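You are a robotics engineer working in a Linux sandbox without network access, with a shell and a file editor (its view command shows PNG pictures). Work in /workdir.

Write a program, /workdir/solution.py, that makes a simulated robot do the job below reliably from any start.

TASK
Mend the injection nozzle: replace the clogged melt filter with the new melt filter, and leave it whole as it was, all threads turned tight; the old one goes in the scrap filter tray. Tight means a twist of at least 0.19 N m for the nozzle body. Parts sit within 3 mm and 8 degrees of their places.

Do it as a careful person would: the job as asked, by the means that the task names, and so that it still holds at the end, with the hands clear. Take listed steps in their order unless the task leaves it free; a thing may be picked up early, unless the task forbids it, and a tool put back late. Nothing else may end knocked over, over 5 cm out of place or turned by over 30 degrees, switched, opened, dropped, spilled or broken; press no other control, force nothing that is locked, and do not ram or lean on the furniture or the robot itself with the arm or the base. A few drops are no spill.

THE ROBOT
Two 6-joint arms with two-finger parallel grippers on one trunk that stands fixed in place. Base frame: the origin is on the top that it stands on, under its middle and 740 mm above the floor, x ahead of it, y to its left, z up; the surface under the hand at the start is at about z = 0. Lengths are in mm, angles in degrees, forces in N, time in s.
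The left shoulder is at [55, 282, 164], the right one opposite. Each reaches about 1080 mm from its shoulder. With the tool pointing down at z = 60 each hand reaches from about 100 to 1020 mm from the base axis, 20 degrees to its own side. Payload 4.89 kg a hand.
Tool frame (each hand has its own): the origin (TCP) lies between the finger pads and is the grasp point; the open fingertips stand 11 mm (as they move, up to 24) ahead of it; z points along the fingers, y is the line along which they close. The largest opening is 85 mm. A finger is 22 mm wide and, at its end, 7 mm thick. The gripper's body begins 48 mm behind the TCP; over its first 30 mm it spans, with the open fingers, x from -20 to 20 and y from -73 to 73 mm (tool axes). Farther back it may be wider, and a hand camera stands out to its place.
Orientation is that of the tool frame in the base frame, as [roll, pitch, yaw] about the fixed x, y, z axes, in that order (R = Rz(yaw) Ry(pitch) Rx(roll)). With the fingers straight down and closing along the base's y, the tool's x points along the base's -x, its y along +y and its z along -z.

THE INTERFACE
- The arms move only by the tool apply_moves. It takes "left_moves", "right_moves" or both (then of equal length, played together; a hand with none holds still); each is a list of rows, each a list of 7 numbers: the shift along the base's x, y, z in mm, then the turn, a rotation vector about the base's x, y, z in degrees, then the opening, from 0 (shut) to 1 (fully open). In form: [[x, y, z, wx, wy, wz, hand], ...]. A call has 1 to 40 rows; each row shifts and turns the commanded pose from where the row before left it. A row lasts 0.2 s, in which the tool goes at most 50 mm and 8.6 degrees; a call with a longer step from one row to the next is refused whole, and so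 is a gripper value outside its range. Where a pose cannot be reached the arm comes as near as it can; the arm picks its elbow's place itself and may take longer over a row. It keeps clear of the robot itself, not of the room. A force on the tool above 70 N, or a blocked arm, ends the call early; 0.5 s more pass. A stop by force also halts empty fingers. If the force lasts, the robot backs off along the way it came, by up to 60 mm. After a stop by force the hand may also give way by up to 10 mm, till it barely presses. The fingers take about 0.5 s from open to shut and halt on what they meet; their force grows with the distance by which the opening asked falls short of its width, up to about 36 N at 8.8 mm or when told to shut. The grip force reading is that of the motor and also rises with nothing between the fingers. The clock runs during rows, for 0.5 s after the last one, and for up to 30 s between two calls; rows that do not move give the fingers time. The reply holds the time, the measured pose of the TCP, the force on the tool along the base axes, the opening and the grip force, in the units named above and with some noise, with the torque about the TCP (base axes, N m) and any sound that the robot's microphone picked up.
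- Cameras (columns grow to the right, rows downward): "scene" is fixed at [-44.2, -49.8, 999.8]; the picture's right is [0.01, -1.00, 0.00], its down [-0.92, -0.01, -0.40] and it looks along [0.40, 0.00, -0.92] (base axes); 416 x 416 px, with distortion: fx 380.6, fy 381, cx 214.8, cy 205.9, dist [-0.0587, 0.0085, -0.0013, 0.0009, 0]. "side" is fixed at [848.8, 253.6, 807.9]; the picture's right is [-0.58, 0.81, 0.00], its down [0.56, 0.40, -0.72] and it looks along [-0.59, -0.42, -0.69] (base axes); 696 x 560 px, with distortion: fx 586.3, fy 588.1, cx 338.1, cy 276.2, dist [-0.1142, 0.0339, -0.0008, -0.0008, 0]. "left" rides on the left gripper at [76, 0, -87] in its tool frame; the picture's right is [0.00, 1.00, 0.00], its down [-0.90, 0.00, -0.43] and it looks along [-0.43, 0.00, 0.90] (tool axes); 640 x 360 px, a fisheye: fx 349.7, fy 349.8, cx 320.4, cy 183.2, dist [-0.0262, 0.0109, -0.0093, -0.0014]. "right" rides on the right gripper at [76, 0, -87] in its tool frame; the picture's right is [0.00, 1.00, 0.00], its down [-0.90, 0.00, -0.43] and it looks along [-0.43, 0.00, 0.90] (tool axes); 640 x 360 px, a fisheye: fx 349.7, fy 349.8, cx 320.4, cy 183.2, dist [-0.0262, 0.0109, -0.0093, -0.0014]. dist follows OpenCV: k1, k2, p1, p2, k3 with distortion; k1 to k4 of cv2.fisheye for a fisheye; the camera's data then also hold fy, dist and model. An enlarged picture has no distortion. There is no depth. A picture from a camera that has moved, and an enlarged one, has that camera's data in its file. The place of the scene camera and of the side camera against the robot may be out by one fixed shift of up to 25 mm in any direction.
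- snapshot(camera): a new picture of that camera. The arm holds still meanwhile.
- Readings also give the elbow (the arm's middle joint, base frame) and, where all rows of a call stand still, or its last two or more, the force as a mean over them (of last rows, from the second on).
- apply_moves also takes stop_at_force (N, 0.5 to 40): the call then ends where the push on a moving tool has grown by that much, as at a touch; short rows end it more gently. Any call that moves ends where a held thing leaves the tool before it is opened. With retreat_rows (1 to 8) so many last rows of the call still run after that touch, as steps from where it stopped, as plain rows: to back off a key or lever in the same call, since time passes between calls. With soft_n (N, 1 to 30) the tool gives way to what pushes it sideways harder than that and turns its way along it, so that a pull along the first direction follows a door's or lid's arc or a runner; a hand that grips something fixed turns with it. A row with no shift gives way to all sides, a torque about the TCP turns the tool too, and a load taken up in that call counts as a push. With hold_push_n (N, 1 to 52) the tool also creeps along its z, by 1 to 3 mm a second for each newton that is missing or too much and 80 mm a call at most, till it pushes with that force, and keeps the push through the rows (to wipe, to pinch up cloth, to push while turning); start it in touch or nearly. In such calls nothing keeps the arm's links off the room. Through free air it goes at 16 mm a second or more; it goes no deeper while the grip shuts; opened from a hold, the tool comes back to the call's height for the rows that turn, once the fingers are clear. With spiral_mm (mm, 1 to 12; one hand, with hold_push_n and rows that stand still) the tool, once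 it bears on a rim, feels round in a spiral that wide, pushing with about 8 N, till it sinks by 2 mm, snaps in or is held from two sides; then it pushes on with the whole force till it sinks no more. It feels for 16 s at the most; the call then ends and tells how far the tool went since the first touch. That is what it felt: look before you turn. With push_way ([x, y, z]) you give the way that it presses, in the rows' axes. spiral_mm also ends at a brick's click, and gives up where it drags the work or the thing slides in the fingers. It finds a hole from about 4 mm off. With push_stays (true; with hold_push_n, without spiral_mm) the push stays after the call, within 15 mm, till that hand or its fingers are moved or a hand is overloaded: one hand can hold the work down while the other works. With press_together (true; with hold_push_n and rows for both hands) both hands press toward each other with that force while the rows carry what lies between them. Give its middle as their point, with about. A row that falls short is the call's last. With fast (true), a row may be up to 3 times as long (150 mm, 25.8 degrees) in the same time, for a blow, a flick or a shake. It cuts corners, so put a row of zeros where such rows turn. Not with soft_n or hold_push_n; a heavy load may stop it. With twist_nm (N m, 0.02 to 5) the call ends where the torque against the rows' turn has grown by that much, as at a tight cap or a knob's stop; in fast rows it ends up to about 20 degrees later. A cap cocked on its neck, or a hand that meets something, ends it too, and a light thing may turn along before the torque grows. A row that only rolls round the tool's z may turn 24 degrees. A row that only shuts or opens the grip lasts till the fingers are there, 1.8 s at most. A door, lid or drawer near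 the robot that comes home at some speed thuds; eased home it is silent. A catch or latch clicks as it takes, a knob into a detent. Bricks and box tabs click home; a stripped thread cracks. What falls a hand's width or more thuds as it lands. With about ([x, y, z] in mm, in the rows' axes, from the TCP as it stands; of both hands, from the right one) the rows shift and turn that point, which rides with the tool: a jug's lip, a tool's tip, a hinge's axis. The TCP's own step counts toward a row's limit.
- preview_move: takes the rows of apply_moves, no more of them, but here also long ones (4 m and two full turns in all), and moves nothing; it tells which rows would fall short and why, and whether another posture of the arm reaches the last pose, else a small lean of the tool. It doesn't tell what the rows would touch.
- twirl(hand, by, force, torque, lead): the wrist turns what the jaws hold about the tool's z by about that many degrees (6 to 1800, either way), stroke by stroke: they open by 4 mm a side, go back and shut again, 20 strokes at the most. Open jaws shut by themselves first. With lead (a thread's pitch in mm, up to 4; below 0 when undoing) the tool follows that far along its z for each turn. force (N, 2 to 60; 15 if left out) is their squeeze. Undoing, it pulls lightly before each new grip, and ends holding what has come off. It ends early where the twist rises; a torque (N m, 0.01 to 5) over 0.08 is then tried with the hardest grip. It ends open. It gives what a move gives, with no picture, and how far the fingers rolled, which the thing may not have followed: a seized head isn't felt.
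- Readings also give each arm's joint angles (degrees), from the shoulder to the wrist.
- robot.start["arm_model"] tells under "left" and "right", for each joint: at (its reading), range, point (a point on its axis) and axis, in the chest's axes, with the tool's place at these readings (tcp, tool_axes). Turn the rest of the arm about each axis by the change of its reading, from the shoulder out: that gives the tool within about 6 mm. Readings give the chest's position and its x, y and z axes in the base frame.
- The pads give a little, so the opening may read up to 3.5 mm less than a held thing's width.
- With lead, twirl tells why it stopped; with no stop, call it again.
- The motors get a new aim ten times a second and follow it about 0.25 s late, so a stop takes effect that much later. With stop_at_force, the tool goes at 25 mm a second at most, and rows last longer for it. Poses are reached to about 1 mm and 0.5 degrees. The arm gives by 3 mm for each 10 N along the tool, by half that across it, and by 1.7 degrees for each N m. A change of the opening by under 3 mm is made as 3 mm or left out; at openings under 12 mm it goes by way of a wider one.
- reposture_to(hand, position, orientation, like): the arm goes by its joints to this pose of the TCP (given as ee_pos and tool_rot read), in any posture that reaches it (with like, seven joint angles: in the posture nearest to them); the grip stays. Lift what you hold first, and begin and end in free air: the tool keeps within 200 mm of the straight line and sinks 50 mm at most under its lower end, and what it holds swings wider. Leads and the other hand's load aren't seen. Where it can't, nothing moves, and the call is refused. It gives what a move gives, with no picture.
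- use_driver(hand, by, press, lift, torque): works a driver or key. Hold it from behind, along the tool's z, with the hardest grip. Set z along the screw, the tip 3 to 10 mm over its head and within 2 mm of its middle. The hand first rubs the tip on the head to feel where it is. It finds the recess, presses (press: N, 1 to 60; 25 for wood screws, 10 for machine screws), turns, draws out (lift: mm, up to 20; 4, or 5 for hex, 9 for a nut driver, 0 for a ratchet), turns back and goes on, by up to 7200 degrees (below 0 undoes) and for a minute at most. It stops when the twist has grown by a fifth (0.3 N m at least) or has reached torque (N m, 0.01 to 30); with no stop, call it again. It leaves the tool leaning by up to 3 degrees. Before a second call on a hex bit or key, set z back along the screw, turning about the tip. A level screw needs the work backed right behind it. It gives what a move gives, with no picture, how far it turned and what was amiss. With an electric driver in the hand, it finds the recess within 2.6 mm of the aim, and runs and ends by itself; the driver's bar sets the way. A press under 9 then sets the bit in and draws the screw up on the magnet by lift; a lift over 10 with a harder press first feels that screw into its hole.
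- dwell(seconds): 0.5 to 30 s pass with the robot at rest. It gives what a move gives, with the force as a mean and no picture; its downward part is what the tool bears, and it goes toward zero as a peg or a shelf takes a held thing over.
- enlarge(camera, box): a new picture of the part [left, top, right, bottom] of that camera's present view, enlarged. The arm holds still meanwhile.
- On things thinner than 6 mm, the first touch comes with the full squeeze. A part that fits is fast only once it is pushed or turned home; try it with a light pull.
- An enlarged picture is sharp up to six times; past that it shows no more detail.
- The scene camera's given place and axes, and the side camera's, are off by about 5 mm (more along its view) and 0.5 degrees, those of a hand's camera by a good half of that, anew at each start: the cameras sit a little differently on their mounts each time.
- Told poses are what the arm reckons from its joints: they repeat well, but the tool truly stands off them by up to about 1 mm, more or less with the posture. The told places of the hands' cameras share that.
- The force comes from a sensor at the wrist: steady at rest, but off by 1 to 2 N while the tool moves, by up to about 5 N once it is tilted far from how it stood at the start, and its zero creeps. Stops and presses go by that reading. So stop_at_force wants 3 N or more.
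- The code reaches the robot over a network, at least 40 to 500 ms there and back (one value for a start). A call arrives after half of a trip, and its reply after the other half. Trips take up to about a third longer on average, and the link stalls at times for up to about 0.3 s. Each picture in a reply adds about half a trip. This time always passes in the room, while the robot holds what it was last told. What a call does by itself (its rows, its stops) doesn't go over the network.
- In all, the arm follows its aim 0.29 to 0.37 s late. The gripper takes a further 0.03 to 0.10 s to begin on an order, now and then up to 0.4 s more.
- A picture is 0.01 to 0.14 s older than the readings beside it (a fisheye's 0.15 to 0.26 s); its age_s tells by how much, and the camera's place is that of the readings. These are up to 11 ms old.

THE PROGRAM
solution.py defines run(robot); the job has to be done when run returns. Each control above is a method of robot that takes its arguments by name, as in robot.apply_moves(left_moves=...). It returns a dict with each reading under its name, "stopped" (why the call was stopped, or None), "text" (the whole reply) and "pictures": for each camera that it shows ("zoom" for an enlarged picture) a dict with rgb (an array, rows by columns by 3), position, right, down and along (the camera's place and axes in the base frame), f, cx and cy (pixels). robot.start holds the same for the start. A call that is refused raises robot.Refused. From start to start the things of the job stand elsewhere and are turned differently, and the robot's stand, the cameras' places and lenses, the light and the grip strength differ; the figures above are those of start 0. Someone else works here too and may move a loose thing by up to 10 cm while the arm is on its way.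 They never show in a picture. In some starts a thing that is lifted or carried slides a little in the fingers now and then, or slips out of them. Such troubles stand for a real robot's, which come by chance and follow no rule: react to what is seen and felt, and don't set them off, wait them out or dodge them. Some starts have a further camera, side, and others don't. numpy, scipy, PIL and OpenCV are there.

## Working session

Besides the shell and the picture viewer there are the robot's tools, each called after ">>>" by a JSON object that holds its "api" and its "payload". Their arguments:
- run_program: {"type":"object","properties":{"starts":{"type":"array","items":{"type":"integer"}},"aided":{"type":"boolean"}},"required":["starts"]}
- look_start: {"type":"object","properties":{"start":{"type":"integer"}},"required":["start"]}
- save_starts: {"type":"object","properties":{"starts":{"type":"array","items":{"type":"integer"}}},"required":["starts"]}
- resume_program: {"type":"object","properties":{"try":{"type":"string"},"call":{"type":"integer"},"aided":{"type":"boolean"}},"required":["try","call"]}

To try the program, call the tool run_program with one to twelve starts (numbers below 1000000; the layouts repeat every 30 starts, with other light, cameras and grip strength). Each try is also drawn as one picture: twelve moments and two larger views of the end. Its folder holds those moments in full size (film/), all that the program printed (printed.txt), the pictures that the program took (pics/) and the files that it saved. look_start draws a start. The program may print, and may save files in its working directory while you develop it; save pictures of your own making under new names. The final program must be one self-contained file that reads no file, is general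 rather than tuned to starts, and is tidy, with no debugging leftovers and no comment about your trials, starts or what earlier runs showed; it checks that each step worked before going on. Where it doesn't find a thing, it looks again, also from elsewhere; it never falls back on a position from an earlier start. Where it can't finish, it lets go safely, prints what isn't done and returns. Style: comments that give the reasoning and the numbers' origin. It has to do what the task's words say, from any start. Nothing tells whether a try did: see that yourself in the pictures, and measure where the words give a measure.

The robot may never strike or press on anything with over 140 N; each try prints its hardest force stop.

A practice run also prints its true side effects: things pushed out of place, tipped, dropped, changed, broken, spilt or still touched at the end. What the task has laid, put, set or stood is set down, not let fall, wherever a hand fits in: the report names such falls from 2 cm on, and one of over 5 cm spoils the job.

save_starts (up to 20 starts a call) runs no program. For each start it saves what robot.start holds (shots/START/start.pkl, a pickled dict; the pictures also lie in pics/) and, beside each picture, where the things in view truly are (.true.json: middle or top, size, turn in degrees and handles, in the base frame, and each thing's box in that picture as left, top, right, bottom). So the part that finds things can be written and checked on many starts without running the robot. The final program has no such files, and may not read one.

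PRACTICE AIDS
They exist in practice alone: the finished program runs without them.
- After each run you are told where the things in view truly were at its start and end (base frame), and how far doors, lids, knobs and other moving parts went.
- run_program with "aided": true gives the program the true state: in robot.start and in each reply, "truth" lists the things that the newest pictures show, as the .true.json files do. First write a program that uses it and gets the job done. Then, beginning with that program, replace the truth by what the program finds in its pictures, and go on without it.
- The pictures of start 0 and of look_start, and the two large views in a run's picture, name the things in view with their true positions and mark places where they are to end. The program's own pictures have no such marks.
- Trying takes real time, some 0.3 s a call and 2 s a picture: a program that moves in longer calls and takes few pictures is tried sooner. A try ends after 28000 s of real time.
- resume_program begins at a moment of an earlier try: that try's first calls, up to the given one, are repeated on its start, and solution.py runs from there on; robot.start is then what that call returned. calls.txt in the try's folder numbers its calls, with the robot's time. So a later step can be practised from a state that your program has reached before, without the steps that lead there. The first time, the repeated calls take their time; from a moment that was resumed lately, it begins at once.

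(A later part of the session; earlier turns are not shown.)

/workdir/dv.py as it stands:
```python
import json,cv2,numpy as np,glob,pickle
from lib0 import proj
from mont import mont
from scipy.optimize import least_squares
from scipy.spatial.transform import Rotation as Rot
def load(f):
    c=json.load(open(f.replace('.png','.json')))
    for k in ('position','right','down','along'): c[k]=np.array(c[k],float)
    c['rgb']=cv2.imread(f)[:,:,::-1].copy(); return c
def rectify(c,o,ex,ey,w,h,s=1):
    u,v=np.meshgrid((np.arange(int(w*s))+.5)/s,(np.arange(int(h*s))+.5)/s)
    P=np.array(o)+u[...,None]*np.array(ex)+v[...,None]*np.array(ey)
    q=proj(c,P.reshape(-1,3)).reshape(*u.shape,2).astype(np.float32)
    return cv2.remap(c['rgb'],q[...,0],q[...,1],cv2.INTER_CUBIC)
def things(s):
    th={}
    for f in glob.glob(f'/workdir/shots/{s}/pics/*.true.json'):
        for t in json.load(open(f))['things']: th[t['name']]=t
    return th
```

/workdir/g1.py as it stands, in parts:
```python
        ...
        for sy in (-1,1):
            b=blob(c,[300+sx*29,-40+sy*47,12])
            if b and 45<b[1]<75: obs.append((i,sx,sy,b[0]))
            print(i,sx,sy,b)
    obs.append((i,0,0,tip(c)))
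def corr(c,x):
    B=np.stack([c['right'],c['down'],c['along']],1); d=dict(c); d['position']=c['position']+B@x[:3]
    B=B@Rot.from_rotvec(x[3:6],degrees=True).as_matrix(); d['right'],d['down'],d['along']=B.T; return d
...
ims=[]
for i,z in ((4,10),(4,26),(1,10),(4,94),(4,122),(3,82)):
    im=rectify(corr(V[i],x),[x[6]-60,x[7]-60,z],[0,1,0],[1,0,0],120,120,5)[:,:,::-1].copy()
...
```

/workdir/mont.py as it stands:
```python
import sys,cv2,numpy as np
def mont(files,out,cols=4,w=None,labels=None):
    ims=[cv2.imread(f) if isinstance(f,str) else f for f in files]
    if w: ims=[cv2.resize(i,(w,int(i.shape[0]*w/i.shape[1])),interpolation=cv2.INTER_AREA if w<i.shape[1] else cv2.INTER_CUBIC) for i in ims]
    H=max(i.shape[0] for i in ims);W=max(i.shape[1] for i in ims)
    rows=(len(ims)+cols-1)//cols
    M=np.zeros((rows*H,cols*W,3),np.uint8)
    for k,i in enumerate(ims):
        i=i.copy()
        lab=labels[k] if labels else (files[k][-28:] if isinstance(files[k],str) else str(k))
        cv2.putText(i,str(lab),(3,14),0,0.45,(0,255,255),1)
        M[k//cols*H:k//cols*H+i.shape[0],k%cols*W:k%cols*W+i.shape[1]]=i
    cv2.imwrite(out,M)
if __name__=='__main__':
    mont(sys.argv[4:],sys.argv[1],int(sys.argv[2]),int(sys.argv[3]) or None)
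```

View /workdir/v/m.png

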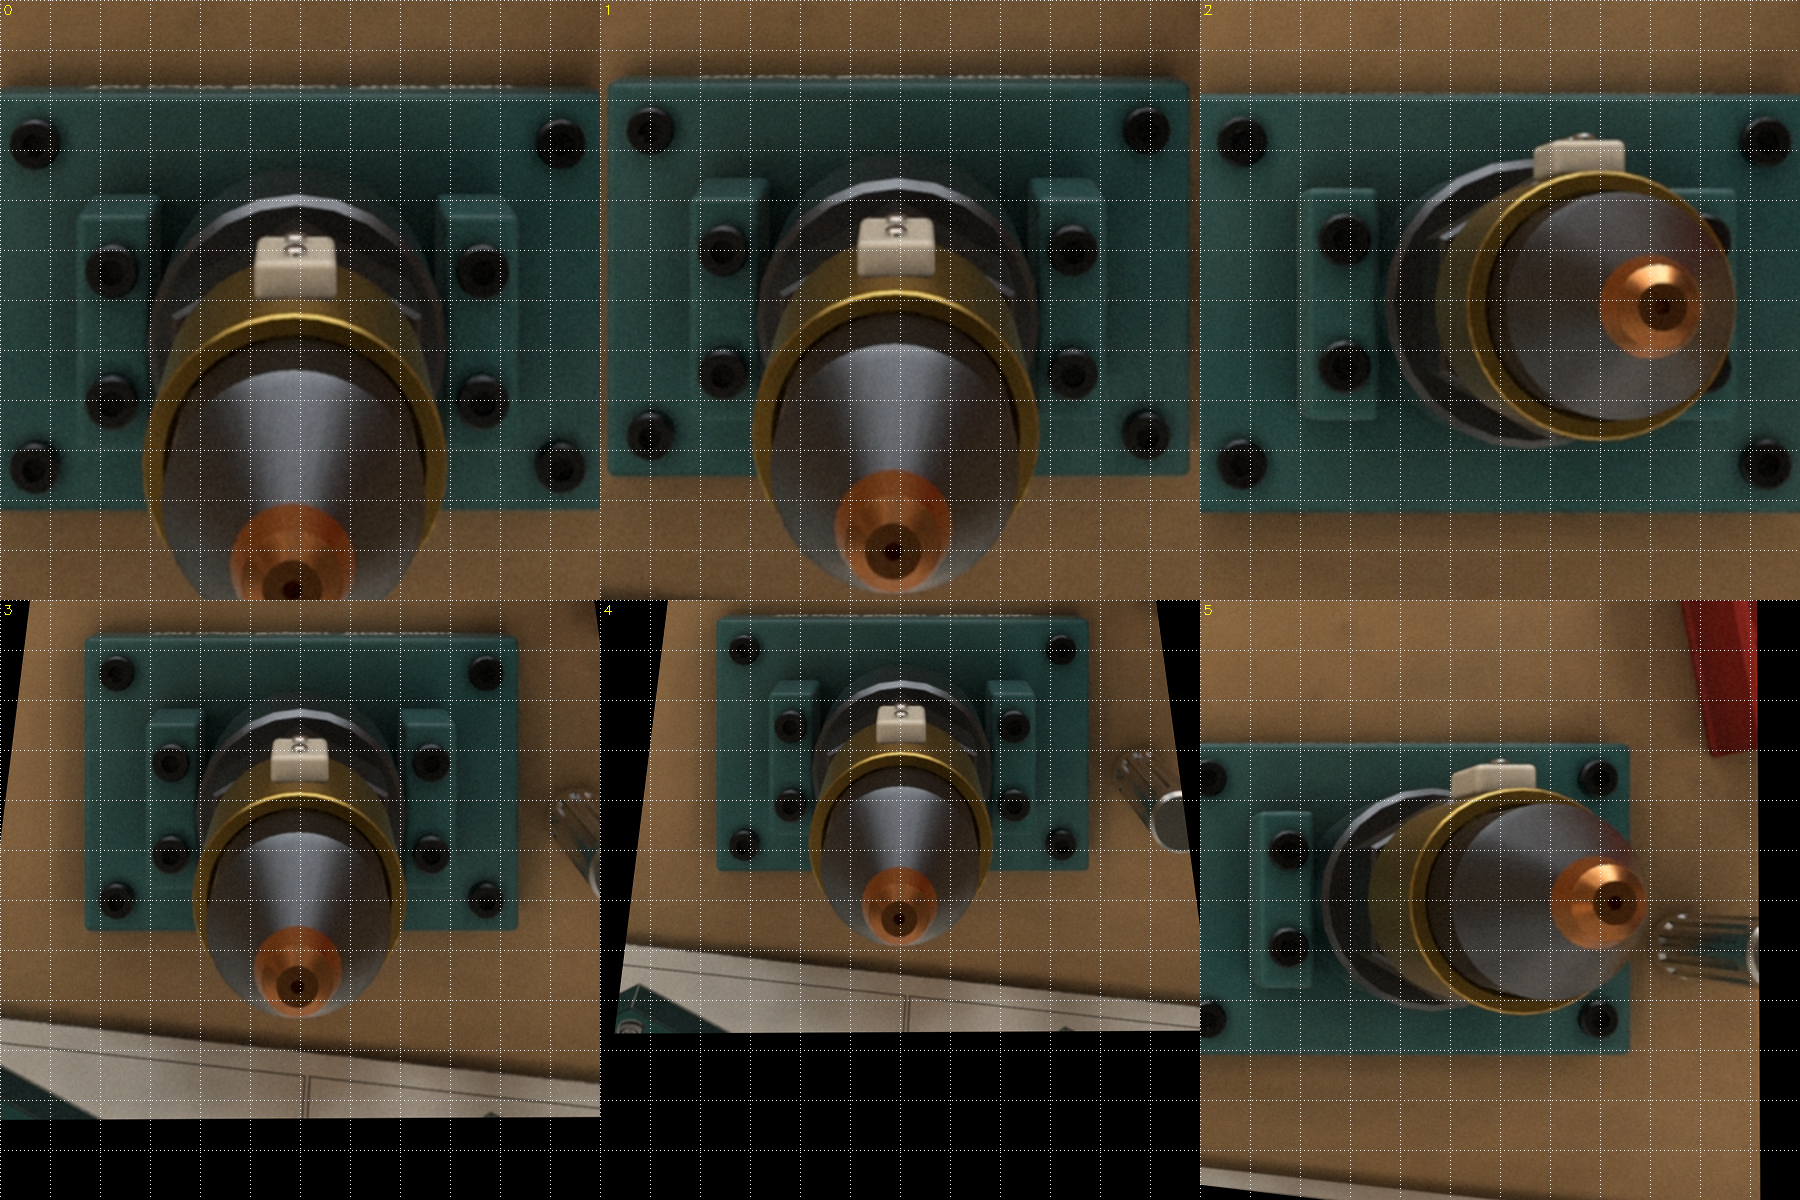

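```bash
cd /workdir; sed -i 's/b=blob(c,\[300+sx\*29,-40+sy\*47,12\])/b=blob(corr(c,X0),[X0[6]+sx*X0[8],X0[7]+sy*X0[9],X0[10]],7.5)/; s/if b and 45<b\[1\]<75/if b and 55<b[1]<85/; s/obs.append((i,0,0,tip(c)))/obs.append((i,0,0,tip(corr(c,X0))))/' g1.py
python3 - <<'E'
s=open('/workdir/g1.py').read()
i=s.index('def corr');j=s.index('def res')
c=s[i:j]; s=s[:i]+s[j:]
s=s.replace('obs=[]',c+"X0=np.load('v/cal0.npy')\nobs=[]")
s=s.replace("            print(i,sx,sy,b)\n","            print(round(b[1]),end=' ')\n")
s=s.replace("((4,10),(4,26),(1,10),(4,94),(4,122),(3,82))","((4,14),(4,32),(1,14),(4,94),(4,122),(3,84))")
open('/workdir/g1.py','w').write(s)
E
python3 g1.py; python3 g1.py
```

```text
77 72 73 75 77 71 76 75 77 75 78 78 77 70 77 73 77 73 81 80 76 76 75 76 87 78 75 76 [  1.69   0.68  -8.27   0.09   0.26  -0.02 300.56 -40.54  31.96  52.02  12.67] [[0.4, -0.4], [-0.0, -0.9], [0.3, -0.7], [0.7, -0.1], [1.3, 1.2], [-0.0, -0.5], [0.6, -0.6], [1.0, -0.4], [0.1, 0.0], [-0.6, -0.6], [-0.5, 1.0], [-0.2, 1.2], [-0.7, 1.4], [-0.5, 0.9], [-0.8, -0.6], [-0.2, -0.4], [0.6, -0.0], [1.0, -0.2], [-0.1, 0.5], [-1.9, 0.8], [-0.4, -0.5], [-1.3, -1.1], [-0.2, 0.2], [-0.9, 0.9], [-1.2, 0.6], [0.0, 0.3], [0.7, 0.0], [-0.3, 0.0], [0.1, -0.4], [3.1, 0.1], [0.3, 0.5], [-0.6, 0.3], [-0.1, 0.1], [2.5, -1.4]]
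77 73 73 76 77 71 76 75 78 76 78 78 77 70 77 74 78 73 81 81 76 76 76 75 84 78 76 76 [  1.71   0.7   -8.02   0.09   0.26  -0.04 300.54 -40.54  31.94  51.96  12.82] [[0.5, -0.6], [-0.1, -0.9], [0.4, -0.7], [0.6, -0.0], [1.2, 1.0], [0.1, -0.4], [0.6, -0.6], [1.0, -0.3], [0.0, -0.0], [-0.6, -0.7], [-0.6, 1.1], [-0.2, 1.2], [-0.7, 1.5], [-0.5, 0.9], [-0.9, -0.6], [-0.0, -0.3], [0.6, 0.1], [1.0, -0.2], [-0.1, 0.6], [-2.0, 0.8], [-0.5, -0.6], [-1.2, -1.1], [-0.3, 0.3], [-0.9, 1.0], [-1.3, 0.5], [-0.2, 0.4], [0.6, 0.0], [-0.4, 0.2], [0.1, -0.4], [2.9, 0.1], [8.5, -1.9], [0.1, 0.5], [-0.7, 0.5], [-0.1, 0.1], [2.3, -1.2]]
```

View /workdir/v/m.png

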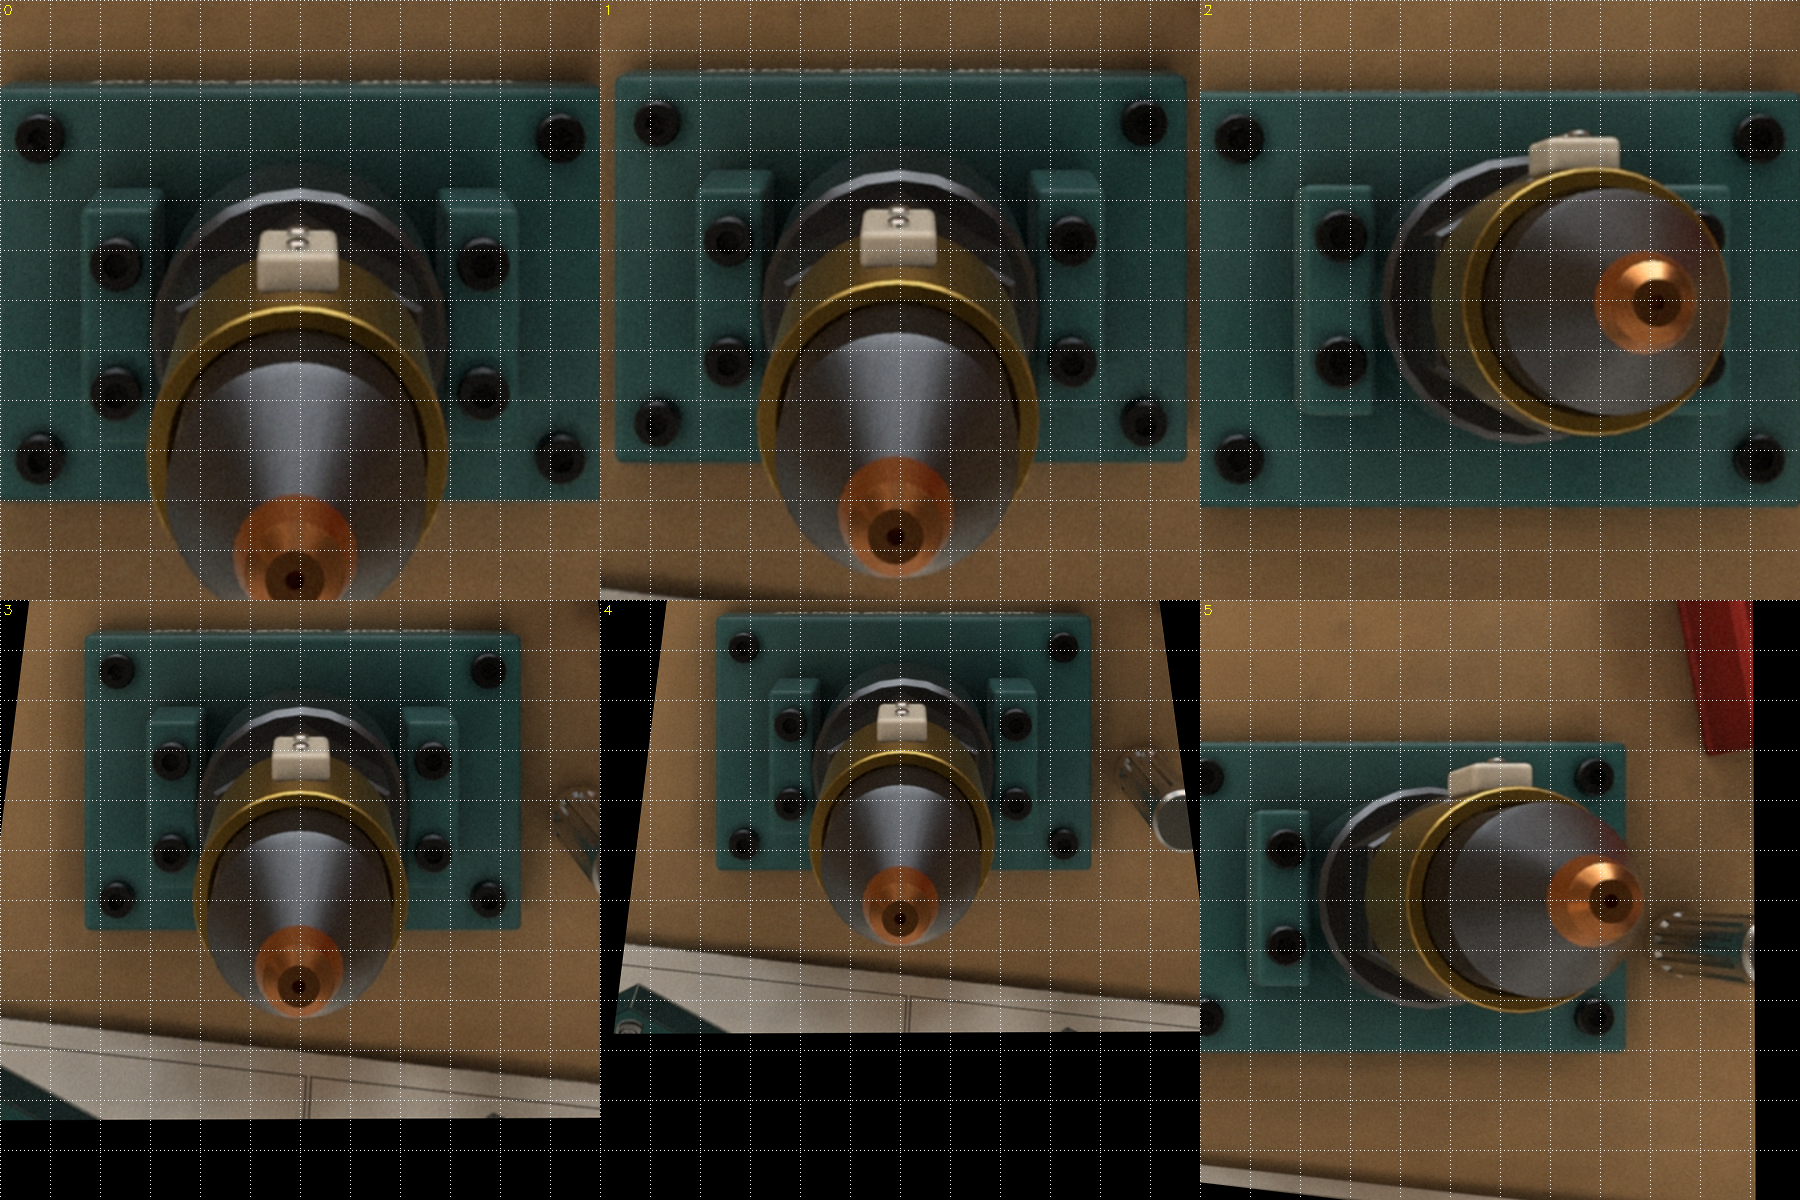

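```bash
cd /workdir; cat > g2.py <<'E'
from dv import *
x=np.load('v/cal0.npy')
def corr(c,x):
    B=np.stack([c['right'],c['down'],c['along']],1); d=dict(c); d['position']=c['position']+B@x[:3]
    B=B@Rot.from_rotvec(x[3:6],degrees=True).as_matrix(); d['right'],d['down'],d['along']=B.T; return d
ims=[]
def board(c,t,lean):
    a=np.radians(t['yaw']); eu=np.array([np.cos(a),np.sin(a),0]); ev=np.array([-eu[1],eu[0],0]); l=np.radians(lean)
    up=ev*np.sin(l)+np.array([0,0,np.cos(l)]); o=np.array([*t['centre'][:2],0])-96.5*ev
    im=rectify(c,o-250*eu+330*up,eu,-up,500,370,1.2)[:,:,::-1].copy()
    cv2.rectangle(im,(48,int((330-265/np.cos(l))*1.2)),(552,396),(0,0,255),1); return im
for lean in (20,25,30):
    ims.append(board(corr(load('runs/010_start0/pics/025_right.png'),x),things(0)['nozzle leaflet'],lean))
for s,cam in ((0,'scene'),(7,'side'),(5,'side')):
  for lean in (20,25,30):
    ims.append(board(load(f'shots/{s}/pics/000_{cam}.png'),things(s)['nozzle leaflet'],lean))
mont(ims,'v/m.png',3)
E
python3 g2.py
```

```text
(no output)
```

View /workdir/v/m.png

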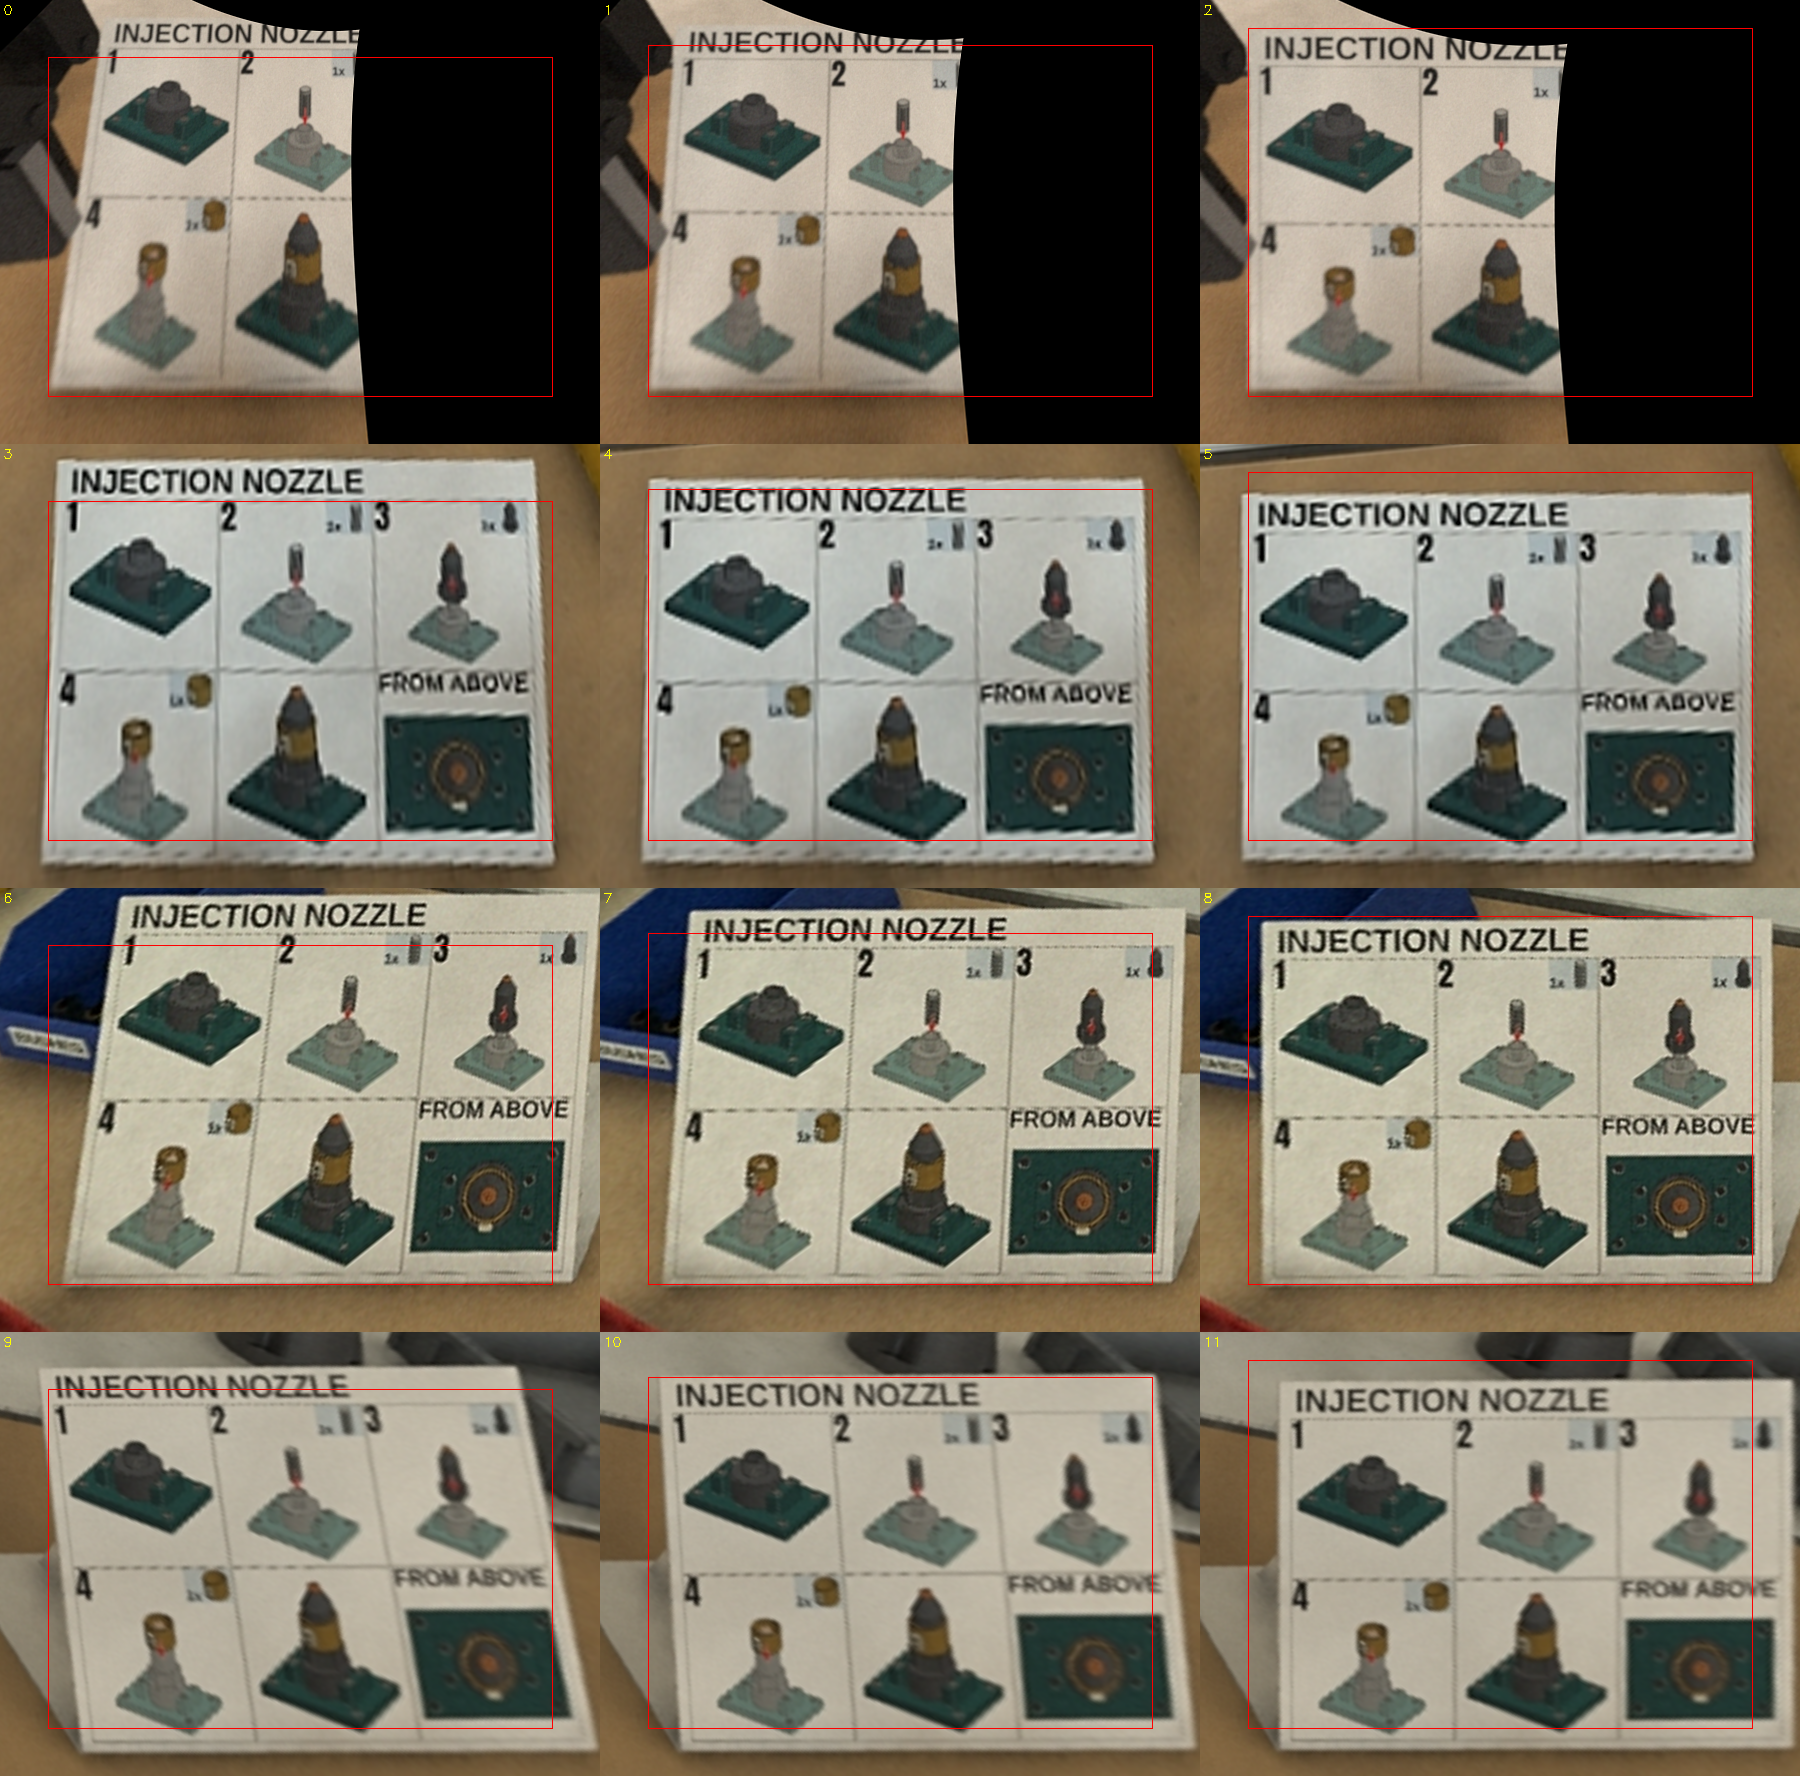

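```bash
cd /workdir; python3 mont.py v/m.png 6 312 shots/{4,9,10,11,14,15,16,17,20,21,22,23,24,25,26,27,28,29,30,31,32,33,34,35,36,37,38,39}/pics/000_scene.png
```

```text
(no output)
```

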